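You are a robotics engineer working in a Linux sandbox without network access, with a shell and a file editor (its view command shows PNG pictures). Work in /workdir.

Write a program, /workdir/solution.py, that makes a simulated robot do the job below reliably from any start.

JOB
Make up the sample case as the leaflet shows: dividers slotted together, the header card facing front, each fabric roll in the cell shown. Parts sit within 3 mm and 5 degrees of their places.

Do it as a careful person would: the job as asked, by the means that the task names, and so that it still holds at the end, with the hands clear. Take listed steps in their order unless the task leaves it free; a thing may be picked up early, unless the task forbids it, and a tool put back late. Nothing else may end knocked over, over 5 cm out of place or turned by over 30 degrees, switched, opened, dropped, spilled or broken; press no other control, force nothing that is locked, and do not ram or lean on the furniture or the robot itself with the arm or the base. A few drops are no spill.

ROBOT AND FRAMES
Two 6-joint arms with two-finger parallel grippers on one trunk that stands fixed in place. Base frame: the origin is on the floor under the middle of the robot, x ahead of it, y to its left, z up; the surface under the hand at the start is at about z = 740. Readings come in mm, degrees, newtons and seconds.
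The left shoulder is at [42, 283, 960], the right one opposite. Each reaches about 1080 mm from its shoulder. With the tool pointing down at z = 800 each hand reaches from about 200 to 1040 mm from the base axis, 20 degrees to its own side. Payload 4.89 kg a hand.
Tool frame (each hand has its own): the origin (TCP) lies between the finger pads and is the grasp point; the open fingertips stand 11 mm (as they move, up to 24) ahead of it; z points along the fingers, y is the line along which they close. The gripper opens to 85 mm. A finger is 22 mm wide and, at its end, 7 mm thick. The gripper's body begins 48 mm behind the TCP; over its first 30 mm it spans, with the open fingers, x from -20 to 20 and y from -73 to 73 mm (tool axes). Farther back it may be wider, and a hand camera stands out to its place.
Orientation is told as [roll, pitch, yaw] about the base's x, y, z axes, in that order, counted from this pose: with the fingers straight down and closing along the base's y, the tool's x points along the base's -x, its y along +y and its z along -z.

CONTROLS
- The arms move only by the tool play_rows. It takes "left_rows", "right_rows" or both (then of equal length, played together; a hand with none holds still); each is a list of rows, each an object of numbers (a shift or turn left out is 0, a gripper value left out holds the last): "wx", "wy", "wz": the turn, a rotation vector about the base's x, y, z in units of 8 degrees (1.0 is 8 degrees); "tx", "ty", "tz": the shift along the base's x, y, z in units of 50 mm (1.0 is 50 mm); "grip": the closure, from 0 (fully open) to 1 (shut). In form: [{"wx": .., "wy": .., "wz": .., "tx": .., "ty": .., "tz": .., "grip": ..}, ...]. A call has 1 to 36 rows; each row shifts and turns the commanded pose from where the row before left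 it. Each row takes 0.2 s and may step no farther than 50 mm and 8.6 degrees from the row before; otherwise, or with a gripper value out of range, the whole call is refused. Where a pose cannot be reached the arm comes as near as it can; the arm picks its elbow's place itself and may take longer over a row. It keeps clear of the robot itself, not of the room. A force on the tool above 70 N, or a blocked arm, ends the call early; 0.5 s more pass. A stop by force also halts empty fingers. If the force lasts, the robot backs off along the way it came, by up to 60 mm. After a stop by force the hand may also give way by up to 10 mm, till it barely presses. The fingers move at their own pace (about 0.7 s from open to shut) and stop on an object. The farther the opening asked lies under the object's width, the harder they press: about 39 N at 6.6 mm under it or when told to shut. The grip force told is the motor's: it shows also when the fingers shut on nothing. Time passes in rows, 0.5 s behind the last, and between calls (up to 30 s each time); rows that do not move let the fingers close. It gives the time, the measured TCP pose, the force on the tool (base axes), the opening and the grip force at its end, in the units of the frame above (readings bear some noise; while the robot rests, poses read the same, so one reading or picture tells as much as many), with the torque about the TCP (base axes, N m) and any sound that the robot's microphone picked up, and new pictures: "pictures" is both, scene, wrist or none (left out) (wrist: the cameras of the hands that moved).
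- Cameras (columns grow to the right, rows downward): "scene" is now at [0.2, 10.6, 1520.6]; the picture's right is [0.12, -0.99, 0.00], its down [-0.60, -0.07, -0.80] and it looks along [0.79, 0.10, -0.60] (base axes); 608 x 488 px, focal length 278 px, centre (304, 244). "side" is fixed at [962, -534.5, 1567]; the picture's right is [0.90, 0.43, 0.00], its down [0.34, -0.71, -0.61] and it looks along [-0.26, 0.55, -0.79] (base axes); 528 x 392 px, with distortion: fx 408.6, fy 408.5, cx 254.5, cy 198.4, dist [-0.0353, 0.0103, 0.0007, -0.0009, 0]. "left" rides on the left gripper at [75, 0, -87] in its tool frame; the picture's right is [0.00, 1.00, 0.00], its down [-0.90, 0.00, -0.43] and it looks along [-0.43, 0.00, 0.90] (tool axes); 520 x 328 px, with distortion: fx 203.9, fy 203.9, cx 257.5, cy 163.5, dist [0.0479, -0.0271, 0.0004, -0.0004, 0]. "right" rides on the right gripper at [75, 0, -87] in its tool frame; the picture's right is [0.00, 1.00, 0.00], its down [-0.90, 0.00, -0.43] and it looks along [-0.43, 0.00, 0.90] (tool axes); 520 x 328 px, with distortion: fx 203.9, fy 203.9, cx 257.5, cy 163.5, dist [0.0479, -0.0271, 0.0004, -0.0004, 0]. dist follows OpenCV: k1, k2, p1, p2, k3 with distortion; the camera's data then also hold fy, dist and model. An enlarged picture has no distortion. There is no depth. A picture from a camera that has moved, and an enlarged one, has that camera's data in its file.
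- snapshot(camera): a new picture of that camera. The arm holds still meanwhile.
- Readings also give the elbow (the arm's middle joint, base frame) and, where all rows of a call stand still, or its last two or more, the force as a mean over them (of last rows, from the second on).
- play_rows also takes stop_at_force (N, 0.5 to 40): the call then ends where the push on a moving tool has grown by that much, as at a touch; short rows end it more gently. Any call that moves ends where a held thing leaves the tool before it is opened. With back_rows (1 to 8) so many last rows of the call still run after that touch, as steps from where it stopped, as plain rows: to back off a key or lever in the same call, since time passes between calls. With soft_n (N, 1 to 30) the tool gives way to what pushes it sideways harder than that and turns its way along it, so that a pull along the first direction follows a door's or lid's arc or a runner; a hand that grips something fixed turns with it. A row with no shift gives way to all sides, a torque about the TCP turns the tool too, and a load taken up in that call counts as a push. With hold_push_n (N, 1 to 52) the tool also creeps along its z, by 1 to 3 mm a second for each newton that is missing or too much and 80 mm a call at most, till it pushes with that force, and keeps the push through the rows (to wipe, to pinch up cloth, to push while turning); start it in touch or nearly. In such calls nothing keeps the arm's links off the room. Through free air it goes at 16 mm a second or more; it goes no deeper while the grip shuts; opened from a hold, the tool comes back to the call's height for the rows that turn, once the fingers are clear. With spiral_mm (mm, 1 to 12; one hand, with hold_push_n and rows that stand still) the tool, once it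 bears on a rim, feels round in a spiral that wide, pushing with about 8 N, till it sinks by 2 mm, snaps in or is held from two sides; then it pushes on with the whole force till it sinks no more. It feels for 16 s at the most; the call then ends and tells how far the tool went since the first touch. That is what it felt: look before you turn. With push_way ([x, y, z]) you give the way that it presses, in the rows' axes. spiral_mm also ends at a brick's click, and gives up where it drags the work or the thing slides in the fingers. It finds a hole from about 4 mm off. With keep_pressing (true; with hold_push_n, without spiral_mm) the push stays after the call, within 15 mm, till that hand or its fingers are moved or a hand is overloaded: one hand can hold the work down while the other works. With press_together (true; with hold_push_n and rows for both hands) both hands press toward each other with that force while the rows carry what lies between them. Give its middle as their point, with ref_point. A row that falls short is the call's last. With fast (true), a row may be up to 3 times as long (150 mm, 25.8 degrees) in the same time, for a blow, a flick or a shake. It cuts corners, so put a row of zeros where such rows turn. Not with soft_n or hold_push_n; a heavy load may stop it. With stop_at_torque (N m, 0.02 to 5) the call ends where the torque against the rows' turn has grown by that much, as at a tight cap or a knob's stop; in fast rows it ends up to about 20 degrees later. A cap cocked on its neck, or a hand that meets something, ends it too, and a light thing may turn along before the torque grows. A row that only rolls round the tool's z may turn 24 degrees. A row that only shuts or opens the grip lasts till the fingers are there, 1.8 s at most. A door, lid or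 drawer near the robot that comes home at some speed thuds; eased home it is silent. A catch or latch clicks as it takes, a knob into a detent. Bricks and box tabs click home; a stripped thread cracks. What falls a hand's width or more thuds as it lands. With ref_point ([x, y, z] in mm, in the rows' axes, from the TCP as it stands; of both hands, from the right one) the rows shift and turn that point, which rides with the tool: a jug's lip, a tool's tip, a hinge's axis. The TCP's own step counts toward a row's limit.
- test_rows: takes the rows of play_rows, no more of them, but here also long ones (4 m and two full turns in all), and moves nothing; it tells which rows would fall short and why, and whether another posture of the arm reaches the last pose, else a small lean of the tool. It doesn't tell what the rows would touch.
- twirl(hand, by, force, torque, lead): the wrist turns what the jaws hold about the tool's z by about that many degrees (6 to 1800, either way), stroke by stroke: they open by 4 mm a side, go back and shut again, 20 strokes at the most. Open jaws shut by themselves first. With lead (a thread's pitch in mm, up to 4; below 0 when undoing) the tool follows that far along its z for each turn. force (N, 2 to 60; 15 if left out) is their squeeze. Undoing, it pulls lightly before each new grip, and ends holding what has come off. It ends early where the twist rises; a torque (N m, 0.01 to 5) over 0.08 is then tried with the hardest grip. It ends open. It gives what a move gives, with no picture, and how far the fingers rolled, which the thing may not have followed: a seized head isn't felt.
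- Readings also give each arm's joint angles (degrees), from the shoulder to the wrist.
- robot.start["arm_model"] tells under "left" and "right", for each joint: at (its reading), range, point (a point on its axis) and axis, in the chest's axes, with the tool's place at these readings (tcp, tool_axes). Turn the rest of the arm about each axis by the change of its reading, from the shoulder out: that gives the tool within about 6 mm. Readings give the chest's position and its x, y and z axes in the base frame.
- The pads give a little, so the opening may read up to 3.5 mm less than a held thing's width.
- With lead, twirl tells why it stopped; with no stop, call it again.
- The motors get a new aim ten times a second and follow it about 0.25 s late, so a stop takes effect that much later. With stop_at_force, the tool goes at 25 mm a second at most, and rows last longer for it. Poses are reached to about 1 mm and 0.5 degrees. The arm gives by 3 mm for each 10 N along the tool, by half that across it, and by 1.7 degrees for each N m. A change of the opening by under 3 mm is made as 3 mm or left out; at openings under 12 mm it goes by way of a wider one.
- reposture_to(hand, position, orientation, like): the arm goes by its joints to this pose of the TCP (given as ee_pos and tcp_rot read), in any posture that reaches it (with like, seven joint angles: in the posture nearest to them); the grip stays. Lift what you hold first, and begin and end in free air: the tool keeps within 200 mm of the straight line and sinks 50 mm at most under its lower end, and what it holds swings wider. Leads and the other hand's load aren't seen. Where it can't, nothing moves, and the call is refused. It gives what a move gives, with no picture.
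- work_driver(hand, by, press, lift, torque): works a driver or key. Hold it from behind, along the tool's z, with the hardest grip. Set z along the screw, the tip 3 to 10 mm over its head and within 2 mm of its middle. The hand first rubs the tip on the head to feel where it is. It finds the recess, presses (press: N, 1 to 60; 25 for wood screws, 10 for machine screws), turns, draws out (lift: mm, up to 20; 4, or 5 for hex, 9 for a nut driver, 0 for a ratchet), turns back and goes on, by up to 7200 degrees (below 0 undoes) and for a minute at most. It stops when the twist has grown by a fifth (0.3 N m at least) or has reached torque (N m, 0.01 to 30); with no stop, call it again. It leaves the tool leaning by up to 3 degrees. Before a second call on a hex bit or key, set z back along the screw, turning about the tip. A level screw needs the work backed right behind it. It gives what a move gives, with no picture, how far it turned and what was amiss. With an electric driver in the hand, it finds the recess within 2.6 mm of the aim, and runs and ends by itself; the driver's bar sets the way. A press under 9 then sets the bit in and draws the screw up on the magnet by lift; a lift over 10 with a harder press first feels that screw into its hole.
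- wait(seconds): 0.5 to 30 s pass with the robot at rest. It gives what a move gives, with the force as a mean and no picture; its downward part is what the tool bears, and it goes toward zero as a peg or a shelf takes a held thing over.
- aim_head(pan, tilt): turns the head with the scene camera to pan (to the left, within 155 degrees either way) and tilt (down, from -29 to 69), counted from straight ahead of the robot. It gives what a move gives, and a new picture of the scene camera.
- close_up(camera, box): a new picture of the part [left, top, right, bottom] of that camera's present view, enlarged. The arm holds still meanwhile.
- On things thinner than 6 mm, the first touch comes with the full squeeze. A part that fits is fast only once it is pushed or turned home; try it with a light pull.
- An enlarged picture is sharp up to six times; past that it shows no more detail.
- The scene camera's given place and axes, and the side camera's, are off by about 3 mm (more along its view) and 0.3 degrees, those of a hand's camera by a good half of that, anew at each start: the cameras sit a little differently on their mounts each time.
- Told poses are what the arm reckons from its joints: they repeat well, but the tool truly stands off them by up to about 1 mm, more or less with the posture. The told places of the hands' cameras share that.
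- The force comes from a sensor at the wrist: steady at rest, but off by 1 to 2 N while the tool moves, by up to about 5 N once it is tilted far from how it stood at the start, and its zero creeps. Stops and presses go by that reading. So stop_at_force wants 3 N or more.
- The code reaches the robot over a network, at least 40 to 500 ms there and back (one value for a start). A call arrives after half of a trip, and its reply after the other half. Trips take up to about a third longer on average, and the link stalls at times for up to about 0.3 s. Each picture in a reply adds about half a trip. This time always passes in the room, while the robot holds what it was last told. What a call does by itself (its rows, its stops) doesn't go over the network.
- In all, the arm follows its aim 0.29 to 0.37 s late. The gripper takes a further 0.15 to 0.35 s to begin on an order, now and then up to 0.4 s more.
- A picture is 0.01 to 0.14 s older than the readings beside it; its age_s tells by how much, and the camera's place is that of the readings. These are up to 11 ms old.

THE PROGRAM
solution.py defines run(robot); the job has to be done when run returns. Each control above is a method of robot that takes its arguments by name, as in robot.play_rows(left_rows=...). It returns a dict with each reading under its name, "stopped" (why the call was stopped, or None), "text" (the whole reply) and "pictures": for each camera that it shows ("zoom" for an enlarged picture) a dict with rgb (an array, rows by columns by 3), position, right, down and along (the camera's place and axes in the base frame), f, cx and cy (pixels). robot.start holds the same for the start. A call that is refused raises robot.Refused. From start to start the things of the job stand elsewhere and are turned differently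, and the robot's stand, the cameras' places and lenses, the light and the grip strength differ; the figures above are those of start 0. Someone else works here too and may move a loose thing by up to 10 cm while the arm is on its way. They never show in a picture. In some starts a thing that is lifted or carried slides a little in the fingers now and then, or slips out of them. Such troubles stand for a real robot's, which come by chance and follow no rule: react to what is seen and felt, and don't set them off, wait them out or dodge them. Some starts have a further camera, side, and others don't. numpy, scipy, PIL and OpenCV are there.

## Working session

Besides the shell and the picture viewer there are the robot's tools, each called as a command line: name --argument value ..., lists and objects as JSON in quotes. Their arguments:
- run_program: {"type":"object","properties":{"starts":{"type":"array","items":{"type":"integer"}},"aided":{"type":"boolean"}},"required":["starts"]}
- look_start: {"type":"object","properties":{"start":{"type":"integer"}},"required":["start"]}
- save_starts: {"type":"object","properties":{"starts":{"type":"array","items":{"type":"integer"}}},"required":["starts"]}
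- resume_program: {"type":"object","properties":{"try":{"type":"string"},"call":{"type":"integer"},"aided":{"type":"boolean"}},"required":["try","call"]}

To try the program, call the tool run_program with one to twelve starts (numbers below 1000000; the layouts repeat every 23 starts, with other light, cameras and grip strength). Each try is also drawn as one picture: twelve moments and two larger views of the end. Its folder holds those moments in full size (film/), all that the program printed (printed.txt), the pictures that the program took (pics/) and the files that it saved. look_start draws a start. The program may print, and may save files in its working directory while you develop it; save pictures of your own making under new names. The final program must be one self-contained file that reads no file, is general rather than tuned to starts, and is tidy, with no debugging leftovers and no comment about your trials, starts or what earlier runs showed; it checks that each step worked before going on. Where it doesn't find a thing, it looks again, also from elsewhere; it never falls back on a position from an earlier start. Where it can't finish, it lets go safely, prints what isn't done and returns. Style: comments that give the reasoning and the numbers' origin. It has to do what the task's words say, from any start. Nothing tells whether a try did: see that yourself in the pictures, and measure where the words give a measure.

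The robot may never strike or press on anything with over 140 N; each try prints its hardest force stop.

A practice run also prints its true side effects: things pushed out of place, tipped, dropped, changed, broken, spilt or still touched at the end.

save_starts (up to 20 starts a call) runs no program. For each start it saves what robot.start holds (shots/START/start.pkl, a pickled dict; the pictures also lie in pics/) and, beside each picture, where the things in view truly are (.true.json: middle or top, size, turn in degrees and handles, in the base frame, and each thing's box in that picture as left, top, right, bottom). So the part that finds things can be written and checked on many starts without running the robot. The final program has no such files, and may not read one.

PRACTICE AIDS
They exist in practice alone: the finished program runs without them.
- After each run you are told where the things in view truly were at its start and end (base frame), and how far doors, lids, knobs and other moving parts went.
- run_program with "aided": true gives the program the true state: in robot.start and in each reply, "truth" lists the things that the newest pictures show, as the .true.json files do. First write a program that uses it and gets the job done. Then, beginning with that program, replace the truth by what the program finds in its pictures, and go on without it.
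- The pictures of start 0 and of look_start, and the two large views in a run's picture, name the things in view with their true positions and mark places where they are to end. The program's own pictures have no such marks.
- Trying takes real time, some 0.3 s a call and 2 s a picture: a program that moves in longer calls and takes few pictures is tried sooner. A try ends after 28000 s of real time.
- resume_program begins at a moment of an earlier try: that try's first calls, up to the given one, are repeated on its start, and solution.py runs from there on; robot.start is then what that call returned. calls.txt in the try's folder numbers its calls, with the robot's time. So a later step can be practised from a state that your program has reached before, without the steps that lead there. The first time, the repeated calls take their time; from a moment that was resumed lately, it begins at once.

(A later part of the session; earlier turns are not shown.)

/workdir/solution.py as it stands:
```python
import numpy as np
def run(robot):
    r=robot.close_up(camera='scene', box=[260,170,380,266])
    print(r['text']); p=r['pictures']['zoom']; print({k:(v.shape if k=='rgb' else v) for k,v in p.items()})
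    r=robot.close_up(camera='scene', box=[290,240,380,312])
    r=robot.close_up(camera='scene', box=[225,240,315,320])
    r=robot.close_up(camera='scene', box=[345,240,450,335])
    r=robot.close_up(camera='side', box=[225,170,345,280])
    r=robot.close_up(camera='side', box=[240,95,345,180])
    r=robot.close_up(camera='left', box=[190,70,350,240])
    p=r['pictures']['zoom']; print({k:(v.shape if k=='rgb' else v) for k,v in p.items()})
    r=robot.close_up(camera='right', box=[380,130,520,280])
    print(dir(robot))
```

run_program --starts '[0]' --aided true

```text
start 0: the program ran to its end; ended at 2 s after 8 calls; force stops 0; side effects: none; picture: runs/003_start0/film.png
truly, at the start (base frame, mm): sample case middle [789.0, -10.0, 769.0], turned -101.0 degrees; long divider middle [647.0, 182.0, 768.0], turned -57.0 degrees; cross divider middle [714.0, 226.0, 768.0], turned -57.0 degrees; long divider middle [680.0, 204.0, 768.0], turned -57.0 degrees; cross divider middle [747.0, 248.0, 768.0], turned -57.0 degrees; header card middle [778.0, 269.0, 810.0], turned -57.0 degrees; fabric roll middle [735.0, -219.0, 775.0], turned -89.0 degrees; fabric roll middle [891.0, -292.0, 775.0], turned -79.0 degrees; fabric roll middle [646.0, -127.0, 775.0], turned -95.0 degrees; fabric roll middle [831.0, -163.0, 775.0], turned -94.0 degrees; fabric roll middle [611.0, -289.0, 775.0], turned -86.0 degrees; fabric roll middle [931.0, -217.0, 775.0], turned -113.0 degrees; fabric roll middle [619.0, -230.0, 775.0], turned -87.0 degrees; fabric roll middle [683.0, -308.0, 775.0], turned 111.0 degrees; fabric roll middle [721.0, -163.0, 775.0], turned -92.0 degrees; slotted block middle [714.0, 226.0, 750.0], turned -57.0 degrees
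truly, at the end (base frame, mm): sample case middle [789.0, -10.0, 769.0], turned -101.0 degrees; long divider middle [647.0, 182.0, 768.0], turned -57.0 degrees; cross divider middle [714.0, 226.0, 768.0], turned -57.0 degrees; long divider middle [680.0, 204.0, 768.0], turned -57.0 degrees; cross divider middle [747.0, 248.0, 768.0], turned -57.0 degrees; header card middle [778.0, 269.0, 810.0], turned -57.0 degrees; fabric roll middle [735.0, -219.0, 775.0], turned -89.0 degrees; fabric roll middle [891.0, -292.0, 775.0], turned -79.0 degrees; fabric roll middle [646.0, -127.0, 775.0], turned -95.0 degrees; fabric roll middle [831.0, -163.0, 775.0], turned -94.0 degrees; fabric roll middle [611.0, -289.0, 775.0], turned -86.0 degrees; fabric roll middle [931.0, -217.0, 775.0], turned -113.0 degrees; fabric roll middle [619.0, -230.0, 775.0], turned -87.0 degrees; fabric roll middle [683.0, -308.0, 775.0], turned 111.0 degrees; fabric roll middle [721.0, -163.0, 775.0], turned -92.0 degrees; slotted block middle [714.0, 226.0, 750.0], turned -57.0 degrees
5.07 times; it has an f, cx and cy of its own
{'position': array([2.0000e-01, 1.0600e+01, 1.5206e+03]), 'right': array([ 0.122 , -0.9925,  0.    ]), 'down': array([-0.5995, -0.0737, -0.797 ]), 'along': array([ 0.791 ,  0.0973, -0.604 ]), 'f': 1406.8, 'cx': 222.9, 'cy': 375.7, 'age_s': 0.033, 'rgb': (488, 608, 3)}
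{'position': array([ 575.4,  206.6, 1116.5]), 'right': array([ 0.0012,  1.    , -0.0012]), 'down': array([ 9.026e-01, -6.000e-04,  4.305e-01]), 'along': array([ 0.4305, -0.0015, -0.9026]), 'f': 395.7, 'cx': 236.1, 'cy': 179.9, 'age_s': 0.026, 'rgb': (327, 520, 3)}
['Refused', '__class__', '__delattr__', '__dict__', '__dir__', '__doc__', '__eq__', '__firstlineno__', '__format__', '__ge__', '__getattr__', '__getattribute__', '__getstate__', '__gt__', '__hash__', '__init__', '__init_subclass__', '__le__', '__lt__', '__module__', '__ne__', '__new__', '__reduce__', '__reduce_ex__', '__repr__', '__setattr__', '__sizeof__', '__static_attributes__', '__str__', '__subclasshook__', '__weakref__', '_answer', '_n', 'start']
```

```bash
cd /workdir; ls -R runs/003_start0; cat runs/003_start0/calls.txt; cat runs/003_start0/printed.txt | head
```

```text
runs/003_start0:
calls.txt
film
film.png
pics
printed.txt
solution.py

runs/003_start0/film:
00_0s.png
01_0s.png
02_0s.png
03_0s.png
04_0s.png
05_0s.png
06_2s.png
07_2s.png
08_2s.png
09_2s.png
10_2s.png
11_2s.png

runs/003_start0/pics:
000_left.json
000_left.png
000_right.json
000_right.png
000_scene.json
000_scene.png
000_side.json
000_side.png
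001_zoom.json
001_zoom.png
002_zoom.json
002_zoom.png
003_zoom.json
003_zoom.png
004_zoom.json
004_zoom.png
005_zoom.json
005_zoom.png
006_zoom.json
006_zoom.png
007_zoom.json
007_zoom.png
008_zoom.json
008_zoom.png
1 0.1 s close_up
2 0.3 s close_up
3 0.5 s close_up
4 0.7 s close_up
5 0.8 s close_up
6 1.0 s close_up
7 1.2 s close_up
8 1.4 s close_up
5.07 times; it has an f, cx and cy of its own
{'position': array([2.0000e-01, 1.0600e+01, 1.5206e+03]), 'right': array([ 0.122 , -0.9925,  0.    ]), 'down': array([-0.5995, -0.0737, -0.797 ]), 'along': array([ 0.791 ,  0.0973, -0.604 ]), 'f': 1406.8, 'cx': 222.9, 'cy': 375.7, 'age_s': 0.033, 'rgb': (488, 608, 3)}
{'position': array([ 575.4,  206.6, 1116.5]), 'right': array([ 0.0012,  1.    , -0.0012]), 'down': array([ 9.026e-01, -6.000e-04,  4.305e-01]), 'along': array([ 0.4305, -0.0015, -0.9026]), 'f': 395.7, 'cx': 236.1, 'cy': 179.9, 'age_s': 0.026, 'rgb': (327, 520, 3)}
['Refused', '__class__', '__delattr__', '__dict__', '__dir__', '__doc__', '__eq__', '__firstlineno__', '__format__', '__ge__', '__getattr__', '__getattribute__', '__getstate__', '__gt__', '__hash__', '__init__', '__init_subclass__', '__le__', '__lt__', '__module__', '__ne__', '__new__', '__reduce__', '__reduce_ex__', '__repr__', '__setattr__', '__sizeof__', '__static_attributes__', '__str__', '__subclasshook__', '__weakref__', '_answer', '_n', 'start']
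```

View /workdir/runs/003_start0/pics/001_zoom.png

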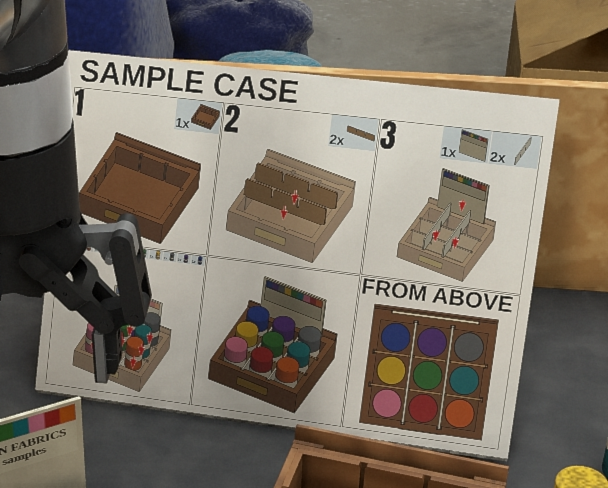

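View /workdir/runs/003_start0/pics/002_zoom.png

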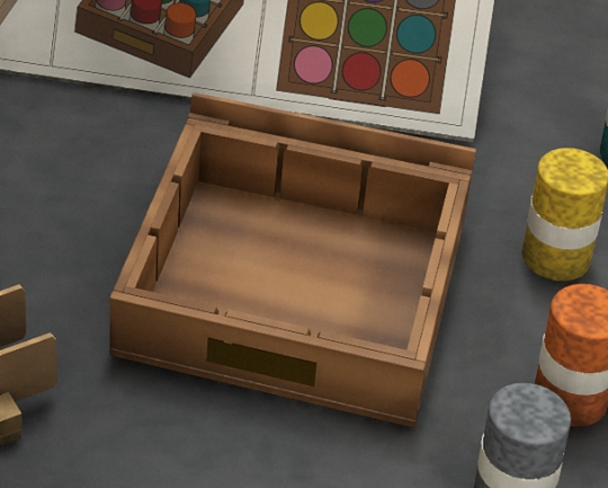

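View /workdir/runs/003_start0/pics/003_zoom.png

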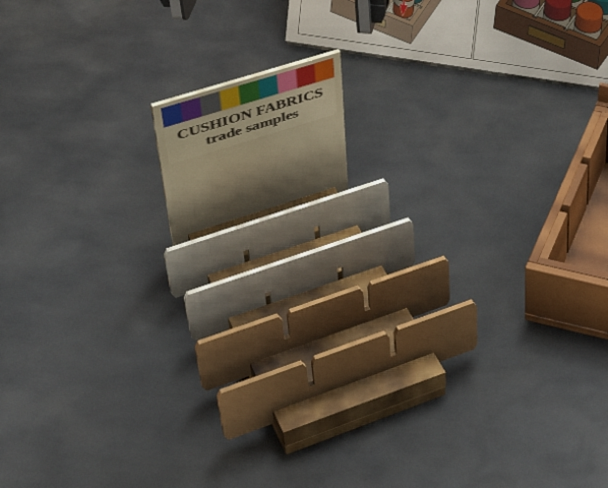

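View /workdir/runs/003_start0/pics/004_zoom.png

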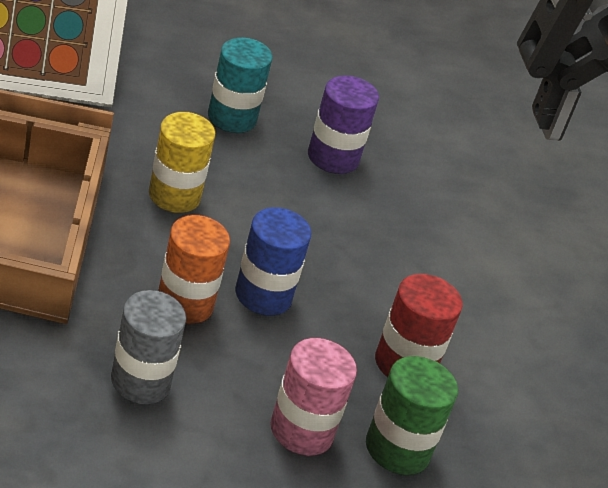

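View /workdir/runs/003_start0/pics/005_zoom.png

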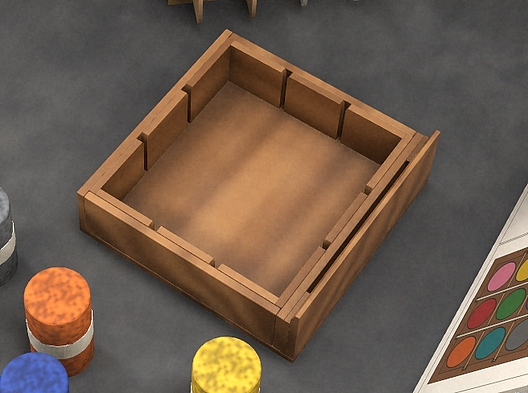

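View /workdir/runs/003_start0/pics/006_zoom.png

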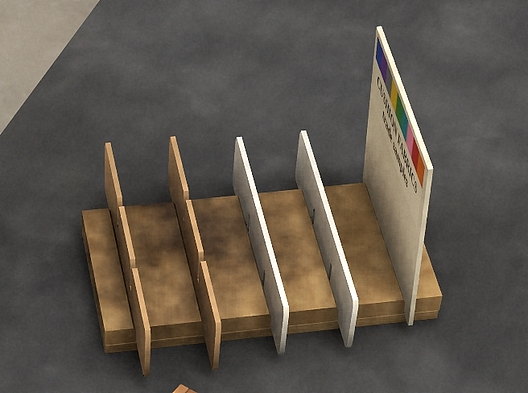

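View /workdir/runs/003_start0/film.png

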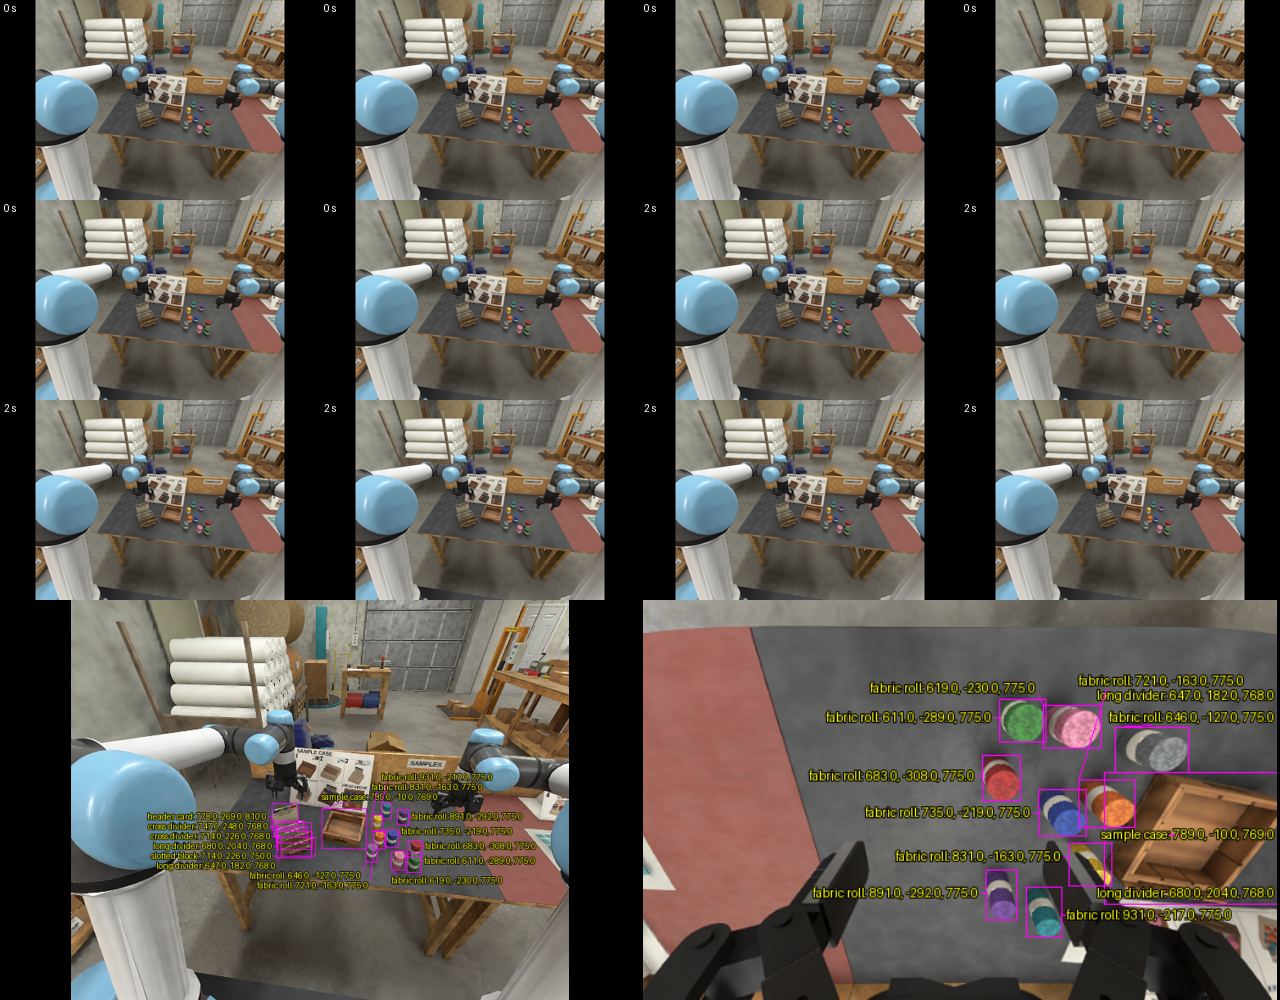

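```bash
cd /workdir; mkdir -p v; cat > mont.py <<'E'
import pickle,json,numpy as np,cv2
from PIL import Image
def proj(p,X):
    d=np.asarray(X,float)-p['position']; z=d@p['along']
    return np.array([p['cx']+p['f']*(d@p['right'])/z,p['cy']+p['f']*(d@p['down'])/z])
tiles=[]
for s in range(23):
    d=pickle.load(open(f'shots/{s}/start.pkl','rb'))
    t=json.load(open(f'shots/{s}/pics/000_scene.true.json'))['things']
    p=d['pictures']['scene']
    c=proj(p,np.array(t[0]['centre'])+[30,0,40])
    w=p['f']*0.45;h=w*0.62
    im=Image.fromarray(p['rgb']).crop((int(c[0]-w),int(c[1]-h),int(c[0]+w),int(c[1]+h))).resize((640,397),Image.LANCZOS)
    a=np.array(im); cv2.putText(a,str(s),(5,25),0,0.9,(255,255,0),2); tiles.append(a)
tiles.append(tiles[0]*0)
for k in range(4):
    T=tiles[k*6:k*6+6]
    Image.fromarray(np.vstack([np.hstack(T[i:i+2]) for i in (0,2,4)])).save(f'v/m{k}.png')
E
python3 mont.py
```

```text
(no output)
```

View /workdir/v/m0.png

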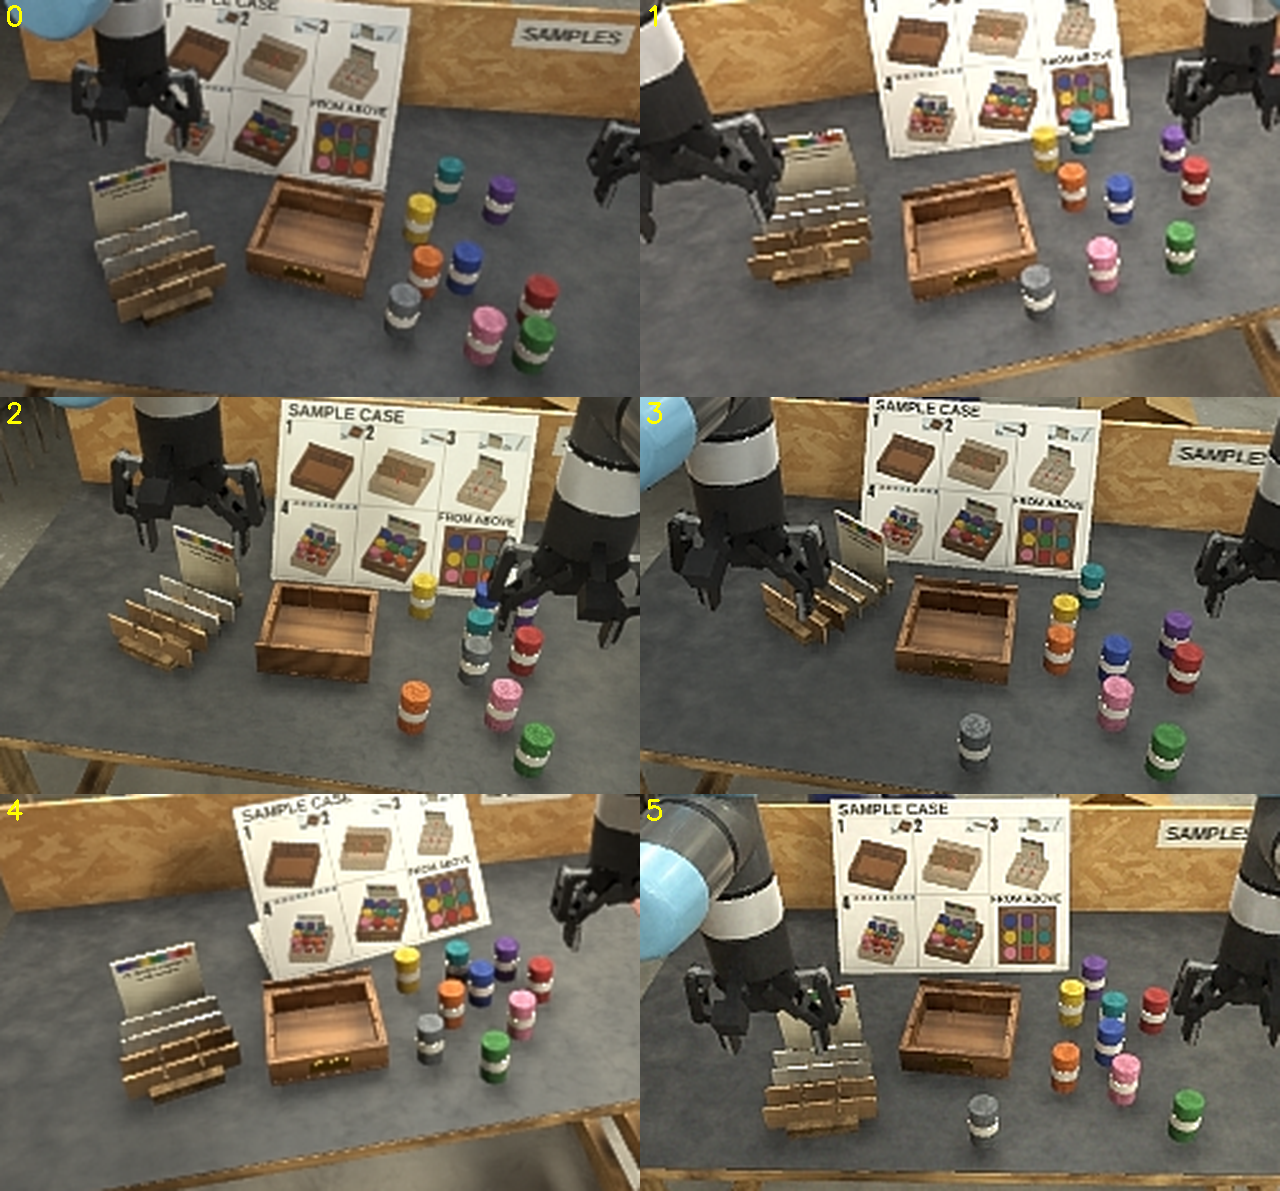

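View /workdir/v/m1.png

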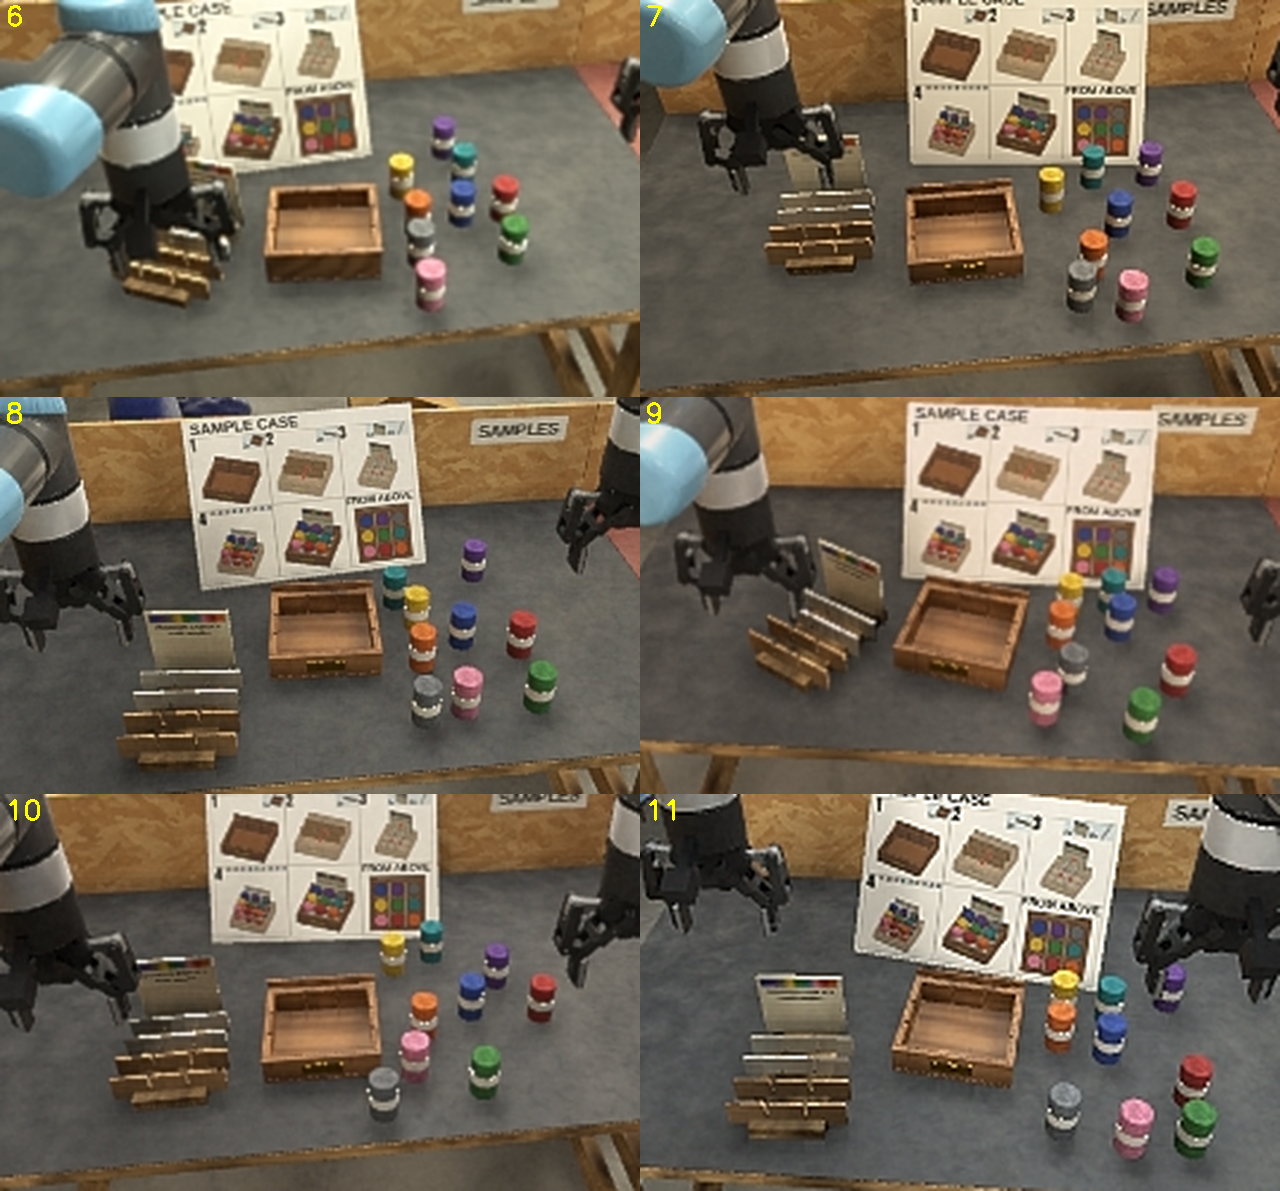

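View /workdir/v/m2.png

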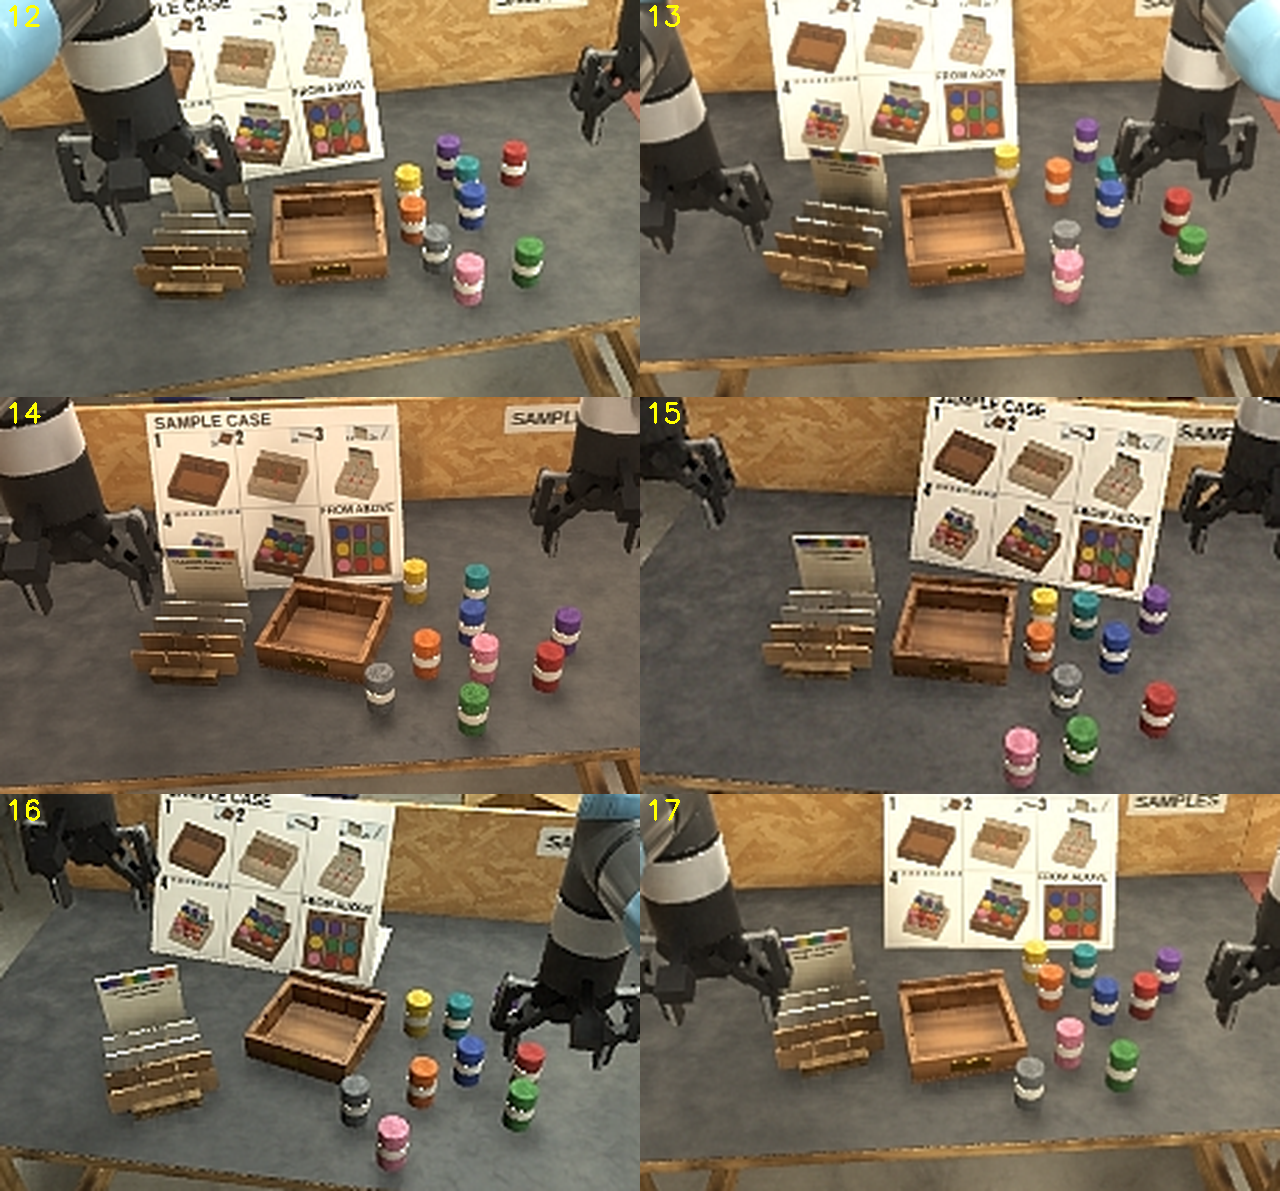

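View /workdir/v/m3.png

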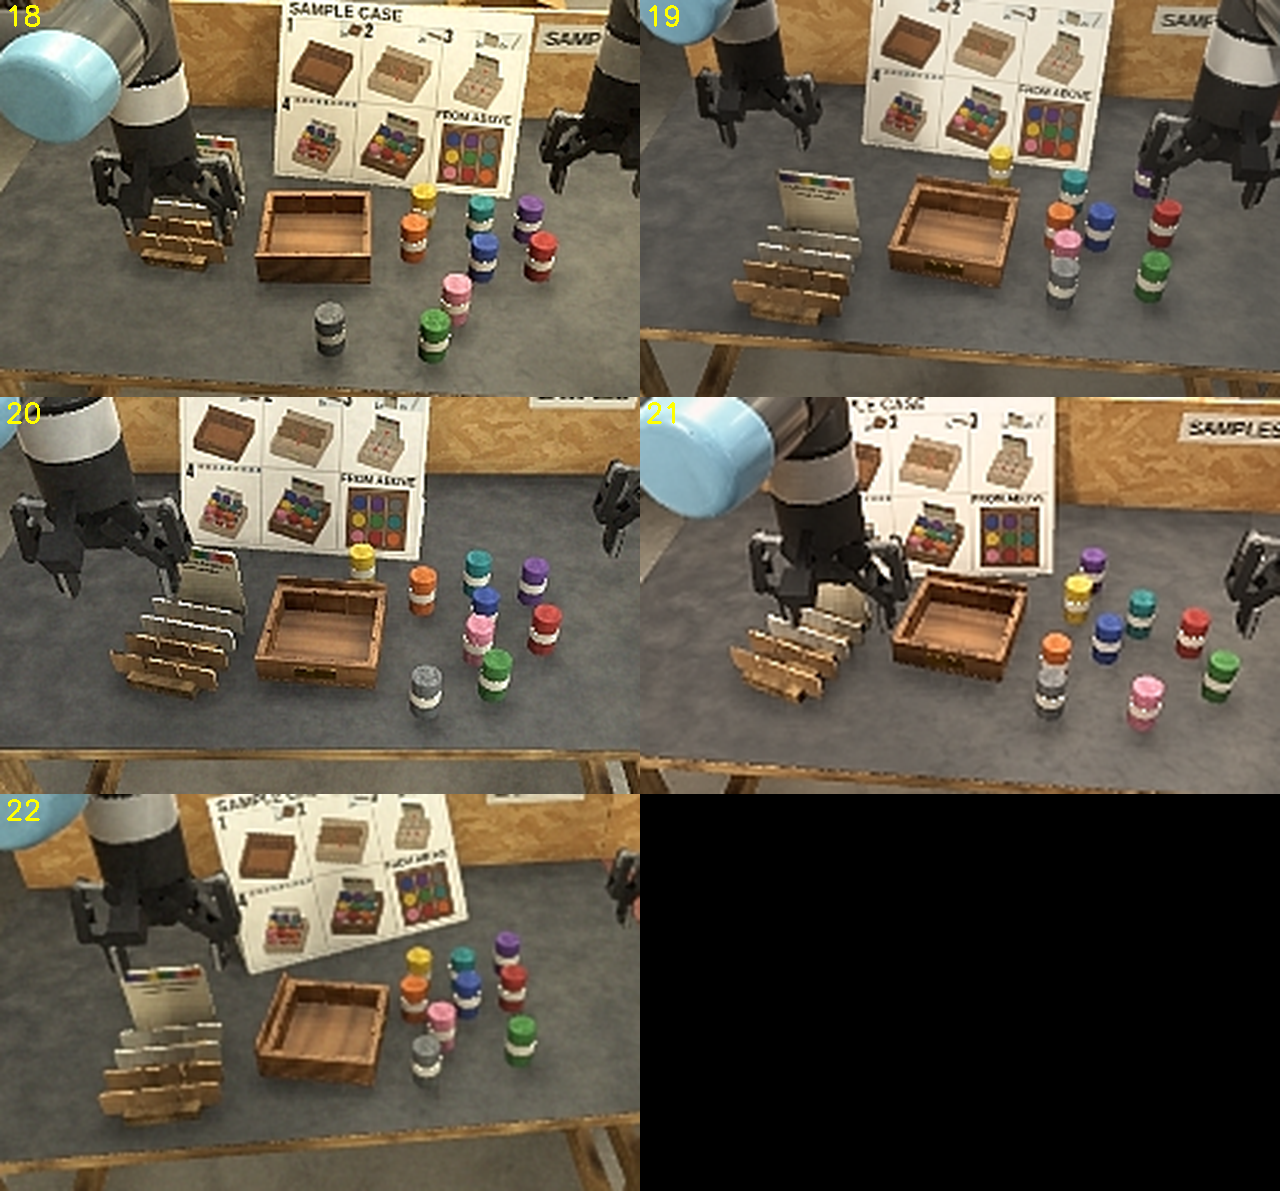

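```bash
cd /workdir; cat > base0.py <<'E'
import numpy as np, pickle, os, time
from scipy.spatial.transform import Rotation as Rot
R0=np.diag([-1.,1,-1])
def rpy2R(r): return Rot.from_euler('xyz',r,degrees=True).as_matrix()@R0
def R2rpy(R): return Rot.from_matrix(R@R0.T).as_euler('xyz',degrees=True)
class Arm:
    def __init__(s,robot,side):
        s.robot=robot; s.side=side; s.take(robot.start)
    def take(s,r):
        s.r=r
        s.p=np.array(r[s.side+'_ee_pos'],float); s.R=rpy2R(r[s.side+'_tcp_rot'])
    def rows(s,p,R,grip=None,step=40,turn=8):
        d=np.array(p,float)-s.p; w=Rot.from_matrix(R@s.R.T).as_rotvec(degrees=True)
        n=int(max(1,np.ceil(np.linalg.norm(d)/step),np.ceil(np.linalg.norm(w)/turn)))
        row=dict(tx=d[0]/n/50,ty=d[1]/n/50,tz=d[2]/n/50,wx=w[0]/n/8,wy=w[1]/n/8,wz=w[2]/n/8)
        row={k:float(v) for k,v in row.items()}
        if grip is not None: row['grip']=grip
        return [row]*n
    def play(s,rows,**k):
        r=s.robot.play_rows(**{s.side+'_rows':rows},**k); s.take(r); return r
    def go(s,p,rpy,grip=None,step=40,**k):
        r=s.play(s.rows(p,rpy2R(rpy),grip,step),**k)
        print(s.side,'go',np.round(p,1),np.round(rpy,1),'->',r[s.side+'_ee_pos'],r[s.side+'_tcp_rot'],'F',r[s.side+'_ft_force'],'gap',r[s.side+'_finger_gap'],'t',r['t'],r['stopped'])
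        return r
def proj(p,X):
    d=np.asarray(X,float)-p['position']; z=d@p['along']
    return np.stack([p['cx']+p['f']*(d@p['right'])/z,p['cy']+p['f']*(d@p['down'])/z],-1)
E
cat base0.py > solution.py; cat >> solution.py <<'E'
def run(robot):
    L=Arm(robot,'left'); Rr=Arm(robot,'right')
    print(os.getcwd())
    r=L.go([700,100,1000],[0,0,0]); print(r['text'])
    r=L.play([{}]*2); print(r['text'])
    r=L.play([{}]*2); print(r['left_ee_pos'],r['left_tcp_rot'])
    for i in range(3):
        r=L.play([{'tx':0.3/50}]); print('nudge',r['left_ee_pos'],r['left_tcp_rot'])
    for i in range(3):
        r=L.play([{'wz':0.1/8}]); print('nudge',r['left_ee_pos'],r['left_tcp_rot'])
    # camera straight above the case
    c=np.array([789,-10,790.])
    def look(arm,cam,rpy,boxes):
        R=rpy2R(rpy); p=np.array(cam)-R@np.array([75,0,-87.])
        r=arm.go(p,rpy,pictures='wrist'); r=arm.go(p,rpy)
        for b in boxes: robot.close_up(camera=arm.side,box=b)
    full=[130,0,390,164]
    look(L,[789,-10,1010],[0,10,-11],[[160,20,355,200],[160,20,258,110],[258,20,355,110],[160,110,258,200],[258,110,355,200]])
    look(L,[720,0,950],[0,0,-11],[[130,30,390,270]])
    look(L,[720,0,950],[0,0,79],[[130,30,390,270]])
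    r=L.go([700,100,1000],[0,0,0],grip=1.0,pictures='both')
    r=L.go([700,100,1000],[0,0,0],grip=1.0,pictures='both')
    robot.close_up(camera='left',box=[190,180,325,290])
    print(r['text'])
    print(robot.test_rows(left_rows=[{'wz':20},{'wz':2},{'wz':2}])['text'])
    print(robot.test_rows(left_rows=[{'wz':-20},{'wz':-2},{'wz':-2}]))
E
```

```text
(no output)
```

run_program --starts '[0]' --aided true

```text
start 0: the program ran to its end; ended at 26 s after 27 calls; force stops 0; side effects: none; picture: runs/004_start0/film.png
truly, at the start (base frame, mm): sample case middle [789.0, -10.0, 769.0], turned -101.0 degrees; long divider middle [647.0, 182.0, 768.0], turned -57.0 degrees; cross divider middle [714.0, 226.0, 768.0], turned -57.0 degrees; long divider middle [680.0, 204.0, 768.0], turned -57.0 degrees; cross divider middle [747.0, 248.0, 768.0], turned -57.0 degrees; header card middle [778.0, 269.0, 810.0], turned -57.0 degrees; fabric roll middle [735.0, -219.0, 775.0], turned -89.0 degrees; fabric roll middle [891.0, -292.0, 775.0], turned -79.0 degrees; fabric roll middle [646.0, -127.0, 775.0], turned -95.0 degrees; fabric roll middle [831.0, -163.0, 775.0], turned -94.0 degrees; fabric roll middle [611.0, -289.0, 775.0], turned -86.0 degrees; fabric roll middle [931.0, -217.0, 775.0], turned -113.0 degrees; fabric roll middle [619.0, -230.0, 775.0], turned -87.0 degrees; fabric roll middle [683.0, -308.0, 775.0], turned 111.0 degrees; fabric roll middle [721.0, -163.0, 775.0], turned -92.0 degrees; slotted block middle [714.0, 226.0, 750.0], turned -57.0 degrees
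truly, at the end (base frame, mm): sample case middle [789.0, -10.0, 769.0], turned -101.0 degrees; long divider middle [647.0, 182.0, 768.0], turned -57.0 degrees; cross divider middle [714.0, 226.0, 768.0], turned -57.0 degrees; long divider middle [680.0, 204.0, 768.0], turned -57.0 degrees; cross divider middle [747.0, 248.0, 768.0], turned -57.0 degrees; header card middle [778.0, 269.0, 810.0], turned -57.0 degrees; fabric roll middle [735.0, -219.0, 775.0], turned -89.0 degrees; fabric roll middle [891.0, -292.0, 775.0], turned -79.0 degrees; fabric roll middle [646.0, -127.0, 775.0], turned -95.0 degrees; fabric roll middle [831.0, -163.0, 775.0], turned -94.0 degrees; fabric roll middle [611.0, -289.0, 775.0], turned -86.0 degrees; fabric roll middle [931.0, -217.0, 775.0], turned -113.0 degrees; fabric roll middle [619.0, -230.0, 775.0], turned -87.0 degrees; fabric roll middle [683.0, -308.0, 775.0], turned 111.0 degrees; fabric roll middle [721.0, -163.0, 775.0], turned -92.0 degrees; slotted block middle [714.0, 226.0, 750.0], turned -57.0 degrees
 end (1 is at the shoulder); short by 1.0 mm and 16.0 degrees; another posture of the arm reaches the last pose)
{'stopped': None, 'text': 'every row is in reach', 'every row is in reach': '', 'truth': [{'name': 'sample case', 'centre': [789.0, -10.0, 769.0], 'size': [172.0, 170.0, 59.0], 'yaw': -101.0, 'tilt': 0, 'foot_top_z': [740.0, 799.0]}, {'name': 'long divider', 'centre': [647.0, 182.0, 768.0], 'size': [159.0, 3.0, 40.0], 'yaw': -57.0, 'tilt': 0, 'foot_top_z': [748.0, 788.0]}, {'name': 'cross divider', 'centre': [714.0, 226.0, 768.0], 'size': [147.0, 3.0, 40.0], 'yaw': -57.0, 'tilt': 0, 'foot_top_z': [748.0, 788.0]}, {'name': 'long divider', 'centre': [680.0, 204.0, 768.0], 'size': [159.0, 3.0, 40.0], 'yaw':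 -57.0, 'tilt': 0, 'foot_top_z': [748.0, 788.0]}, {'name': 'cross divider', 'centre': [747.0, 248.0, 768.0], 'size': [147.0, 3.0, 40.0], 'yaw': -57.0, 'tilt': 0, 'foot_top_z': [748.0, 788.0]}, {'name': 'header card', 'centre': [778.0, 269.0, 810.0], 'size': [120.0, 3.0, 125.0], 'yaw': -57.0, 'tilt': 3, 'foot_top_z': [748.0, 873.0]}, {'name': 'fabric roll', 'centre': [735.0, -219.0, 775.0], 'size': [40.0, 40.0, 70.0], 'yaw': -89.0, 'tilt': 0, 'foot_top_z': [740.0, 810.0]}, {'name': 'fabric roll', 'centre': [891.0, -292.0, 775.0], 'size': [40.0, 40.0, 70.0], 'yaw': -79.0, 'tilt': 0, 'foot_top_z': [740.0, 810.0]}, {'name': 'fabric roll', 'centre': [646.0, -127.0, 775.0], 'size': [40.0, 40.0, 70.0], 'yaw': -95.0, 'tilt': 0, 'foot_top_z': [740.0, 810.0]}, {'name': 'fabric roll', 'centre': [831.0, -163.0, 775.0], 'size': [40.0, 40.0, 70.0], 'yaw': -94.0, 'tilt': 0, 'foot_top_z': [740.0, 810.0]}, {'name': 'fabric roll', 'centre': [611.0, -289.0, 775.0], 'size': [40.0, 40.0, 70.0], 'yaw': -86.0, 'tilt': 0, 'foot_top_z': [740.0, 810.0]}, {'name': 'fabric roll', 'centre': [931.0, -217.0, 775.0], 'size': [40.0, 40.0, 70.0], 'yaw': -113.0, 'tilt': 0, 'foot_top_z': [740.0, 810.0]}, {'name': 'fabric roll', 'centre': [619.0, -230.0, 775.0], 'size': [40.0, 40.0, 70.0], 'yaw': -87.0, 'tilt': 0, 'foot_top_z': [740.0, 810.0]}, {'name': 'fabric roll', 'centre': [683.0, -308.0, 775.0], 'size': [40.0, 40.0, 70.0], 'yaw': 111.0, 'tilt': 0, 'foot_top_z': [740.0, 810.0]}, {'name': 'fabric roll', 'centre': [721.0, -163.0, 775.0], 'size': [40.0, 40.0, 70.0], 'yaw': -92.0, 'tilt': 0, 'foot_top_z': [740.0, 810.0]}, {'name': 'slotted block', 'centre': [714.0, 226.0, 750.0], 'size': [100.0, 200.0, 20.0], 'yaw': -57.0, 'tilt': 0, 'foot_top_z': [740.0, 760.0]}], 'pictures': {}}
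```

```bash
cd /workdir; cut -c1-330 runs/004_start0/printed.txt | grep -v "^right_\|^chest\|^head"; ls runs/004_start0/pics/*.png
```

```text
/workdir/runs/004_start0
left go [ 700  100 1000] [0 0 0] -> [699.7, 100.5, 999.7] [0.1, 0.1, -0.1] F [0.8, -0.1, -0.4] gap 85.0 t 1.6 None
t: 1.6
left_ee_pos: [699.7, 100.5, 999.7]
left_tcp_rot: [0.1, 0.1, -0.1]
left_ft_force: [0.8, -0.1, -0.4]
left_wrist_torque: [0.0, 0.11, -0.01]
left_finger_gap: 85.0
left_grip_force: 0.2
left_joint angles: [15.7, 31.1, 0.0, 71.1, 102.0, 90.0, 15.7]
left_elbow: [268.9, 354.0, 1324.0]
left joints allow a turn about the tool's z of: [190.0, -160.0]
t: 2.8
left_ee_pos: [699.6, 100.6, 999.6]
left_tcp_rot: [-0.1, 0.0, 0.0]
left_ft_force: [0.4, 0.3, -0.5]
left_mean force: [0.25, 0.22, -0.46]
left_wrist_torque: [-0.04, 0.06, -0.01]
left_finger_gap: 85.0
left_grip_force: 0.2
left_joint angles: [15.7, 31.0, 0.0, 71.2, 102.2, 89.9, 15.7]
left_elbow: [268.9, 354.0, 1324.0]
left joints allow a turn about the tool's z of: [190.0, -160.0]
[699.7, 100.6, 999.6] [-0.1, 0.0, 0.0]
nudge [699.6, 100.6, 999.6] [-0.1, 0.0, 0.0]
nudge [700.5, 100.4, 999.6] [-0.1, 0.0, 0.0]
nudge [700.4, 100.3, 999.7] [-0.1, 0.0, -0.1]
nudge [700.4, 100.3, 999.7] [-0.1, 0.0, -0.1]
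nudge [700.4, 100.3, 999.7] [-0.1, 0.0, -0.1]
nudge [700.4, 100.3, 999.7] [-0.1, 0.0, 0.5]
left go [846.7 -21.2 911.3] [  0  10 -11] -> [817.2, 3.4, 928.8] [0.3, 7.7, -8.7] F [0.1, 0.3, -0.1] gap 85.0 t 11.9 None
left go [846.7 -21.2 911.3] [  0  10 -11] -> [817.3, 2.8, 927.5] [0.3, 7.7, -8.6] F [-0.3, 0.7, 0.1] gap 85.0 t 13.0 None
left go [793.6 -14.3 863. ] [  0   0 -11] -> [793.6, -14.5, 864.2] [-0.1, 0.3, -11.6] F [0.5, 0.3, 0.1] gap 85.0 t 15.3 None
left go [793.6 -14.3 863. ] [  0   0 -11] -> [793.4, -14.7, 862.1] [0.0, -0.1, -10.8] F [0.2, -0.1, 0.1] gap 85.0 t 16.3 None
left go [734.3  73.6 863. ] [ 0  0 79] -> [735.3, 74.3, 863.7] [0.0, 0.2, 79.0] F [0.0, 0.1, -0.2] gap 85.0 t 19.7 None
left go [734.3  73.6 863. ] [ 0  0 79] -> [734.3, 74.1, 862.4] [0.2, -0.3, 79.0] F [0.2, -0.5, 0.1] gap 85.0 t 20.8 None
left go [ 700  100 1000] [0 0 0] -> [700.1, 99.4, 1000.7] [-0.3, 0.0, 0.0] F [0.2, 0.4, -0.2] gap 0.0 t 23.8 None
left go [ 700  100 1000] [0 0 0] -> [699.9, 100.4, 1000.3] [-0.3, 0.1, 0.1] F [-0.1, 0.0, -0.3] gap 0.0 t 24.9 None
t: 24.9
left_ee_pos: [699.9, 100.4, 1000.3]
left_tcp_rot: [-0.3, 0.1, 0.1]
left_ft_force: [-0.1, 0.0, -0.3]
left_wrist_torque: [0.0, -0.02, 0.0]
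left_finger_gap: 0.0
left_grip_force: 28.9
left_joint angles: [15.6, 31.1, 0.0, 71.0, 102.0, 89.7, 15.7]
left_elbow: [269.1, 354.0, 1324.0]
left joints allow a turn about the tool's z of: [190.0, -160.0]
left hand would fall short: row 2, 3 (row 2: joint 6 at its end (1 is at the shoulder); short by 1.0 mm and 16.0 degrees; another posture of the arm reaches the last pose)
{'stopped': None, 'text': 'every row is in reach', 'every row is in reach': '', 'truth': [{'name': 'sample case', 'centre': [789.0, -10.0, 769.0], 'size': [172.0, 170.0, 59.0], 'yaw': -101.0, 'tilt': 0, 'foot_top_z': [740.0, 799.0]}, {'name': 'long divider', 'centre': [647.0, 182.0, 768.0], 'size': [159.0, 3.0, 40.0], 'yaw': -57
runs/004_start0/pics/000_left.png
runs/004_start0/pics/000_right.png
runs/004_start0/pics/000_scene.png
runs/004_start0/pics/000_side.png
runs/004_start0/pics/011_left.png
runs/004_start0/pics/014_zoom.png
runs/004_start0/pics/015_zoom.png
runs/004_start0/pics/016_zoom.png
runs/004_start0/pics/017_zoom.png
runs/004_start0/pics/018_zoom.png
runs/004_start0/pics/019_left.png
runs/004_start0/pics/021_zoom.png
runs/004_start0/pics/022_left.png
runs/004_start0/pics/025_zoom.png
runs/004_start0/pics/026_left.png
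runs/004_start0/pics/026_scene.png
runs/004_start0/pics/027_left.png
runs/004_start0/pics/027_scene.png
runs/004_start0/pics/028_zoom.png
```

```bash
cd /workdir; cat > cat.py <<'E'
import sys,numpy as np
from PIL import Image
def cat(files,out,cols=2,scale=1):
    ims=[Image.open(f).convert('RGB') for f in files]
    if scale!=1: ims=[i.resize((int(i.width*scale),int(i.height*scale)),Image.LANCZOS) for i in ims]
    w=max(i.width for i in ims);h=max(i.height for i in ims)
    rows=(len(ims)+cols-1)//cols
    M=Image.new('RGB',(w*cols,h*rows))
    for k,i in enumerate(ims): M.paste(i,((k%cols)*w,(k//cols)*h))
    M.save(out)
if __name__=='__main__':
    cat(sys.argv[4:],sys.argv[1],int(sys.argv[2]),float(sys.argv[3]))
E
P=runs/004_start0/pics; python3 cat.py v/a.png 3 1 $P/011_left.png $P/014_zoom.png $P/015_zoom.png $P/016_zoom.png $P/017_zoom.png $P/018_zoom.png $P/021_zoom.png $P/025_zoom.png $P/027_left.png
```

```text
(no output)
```

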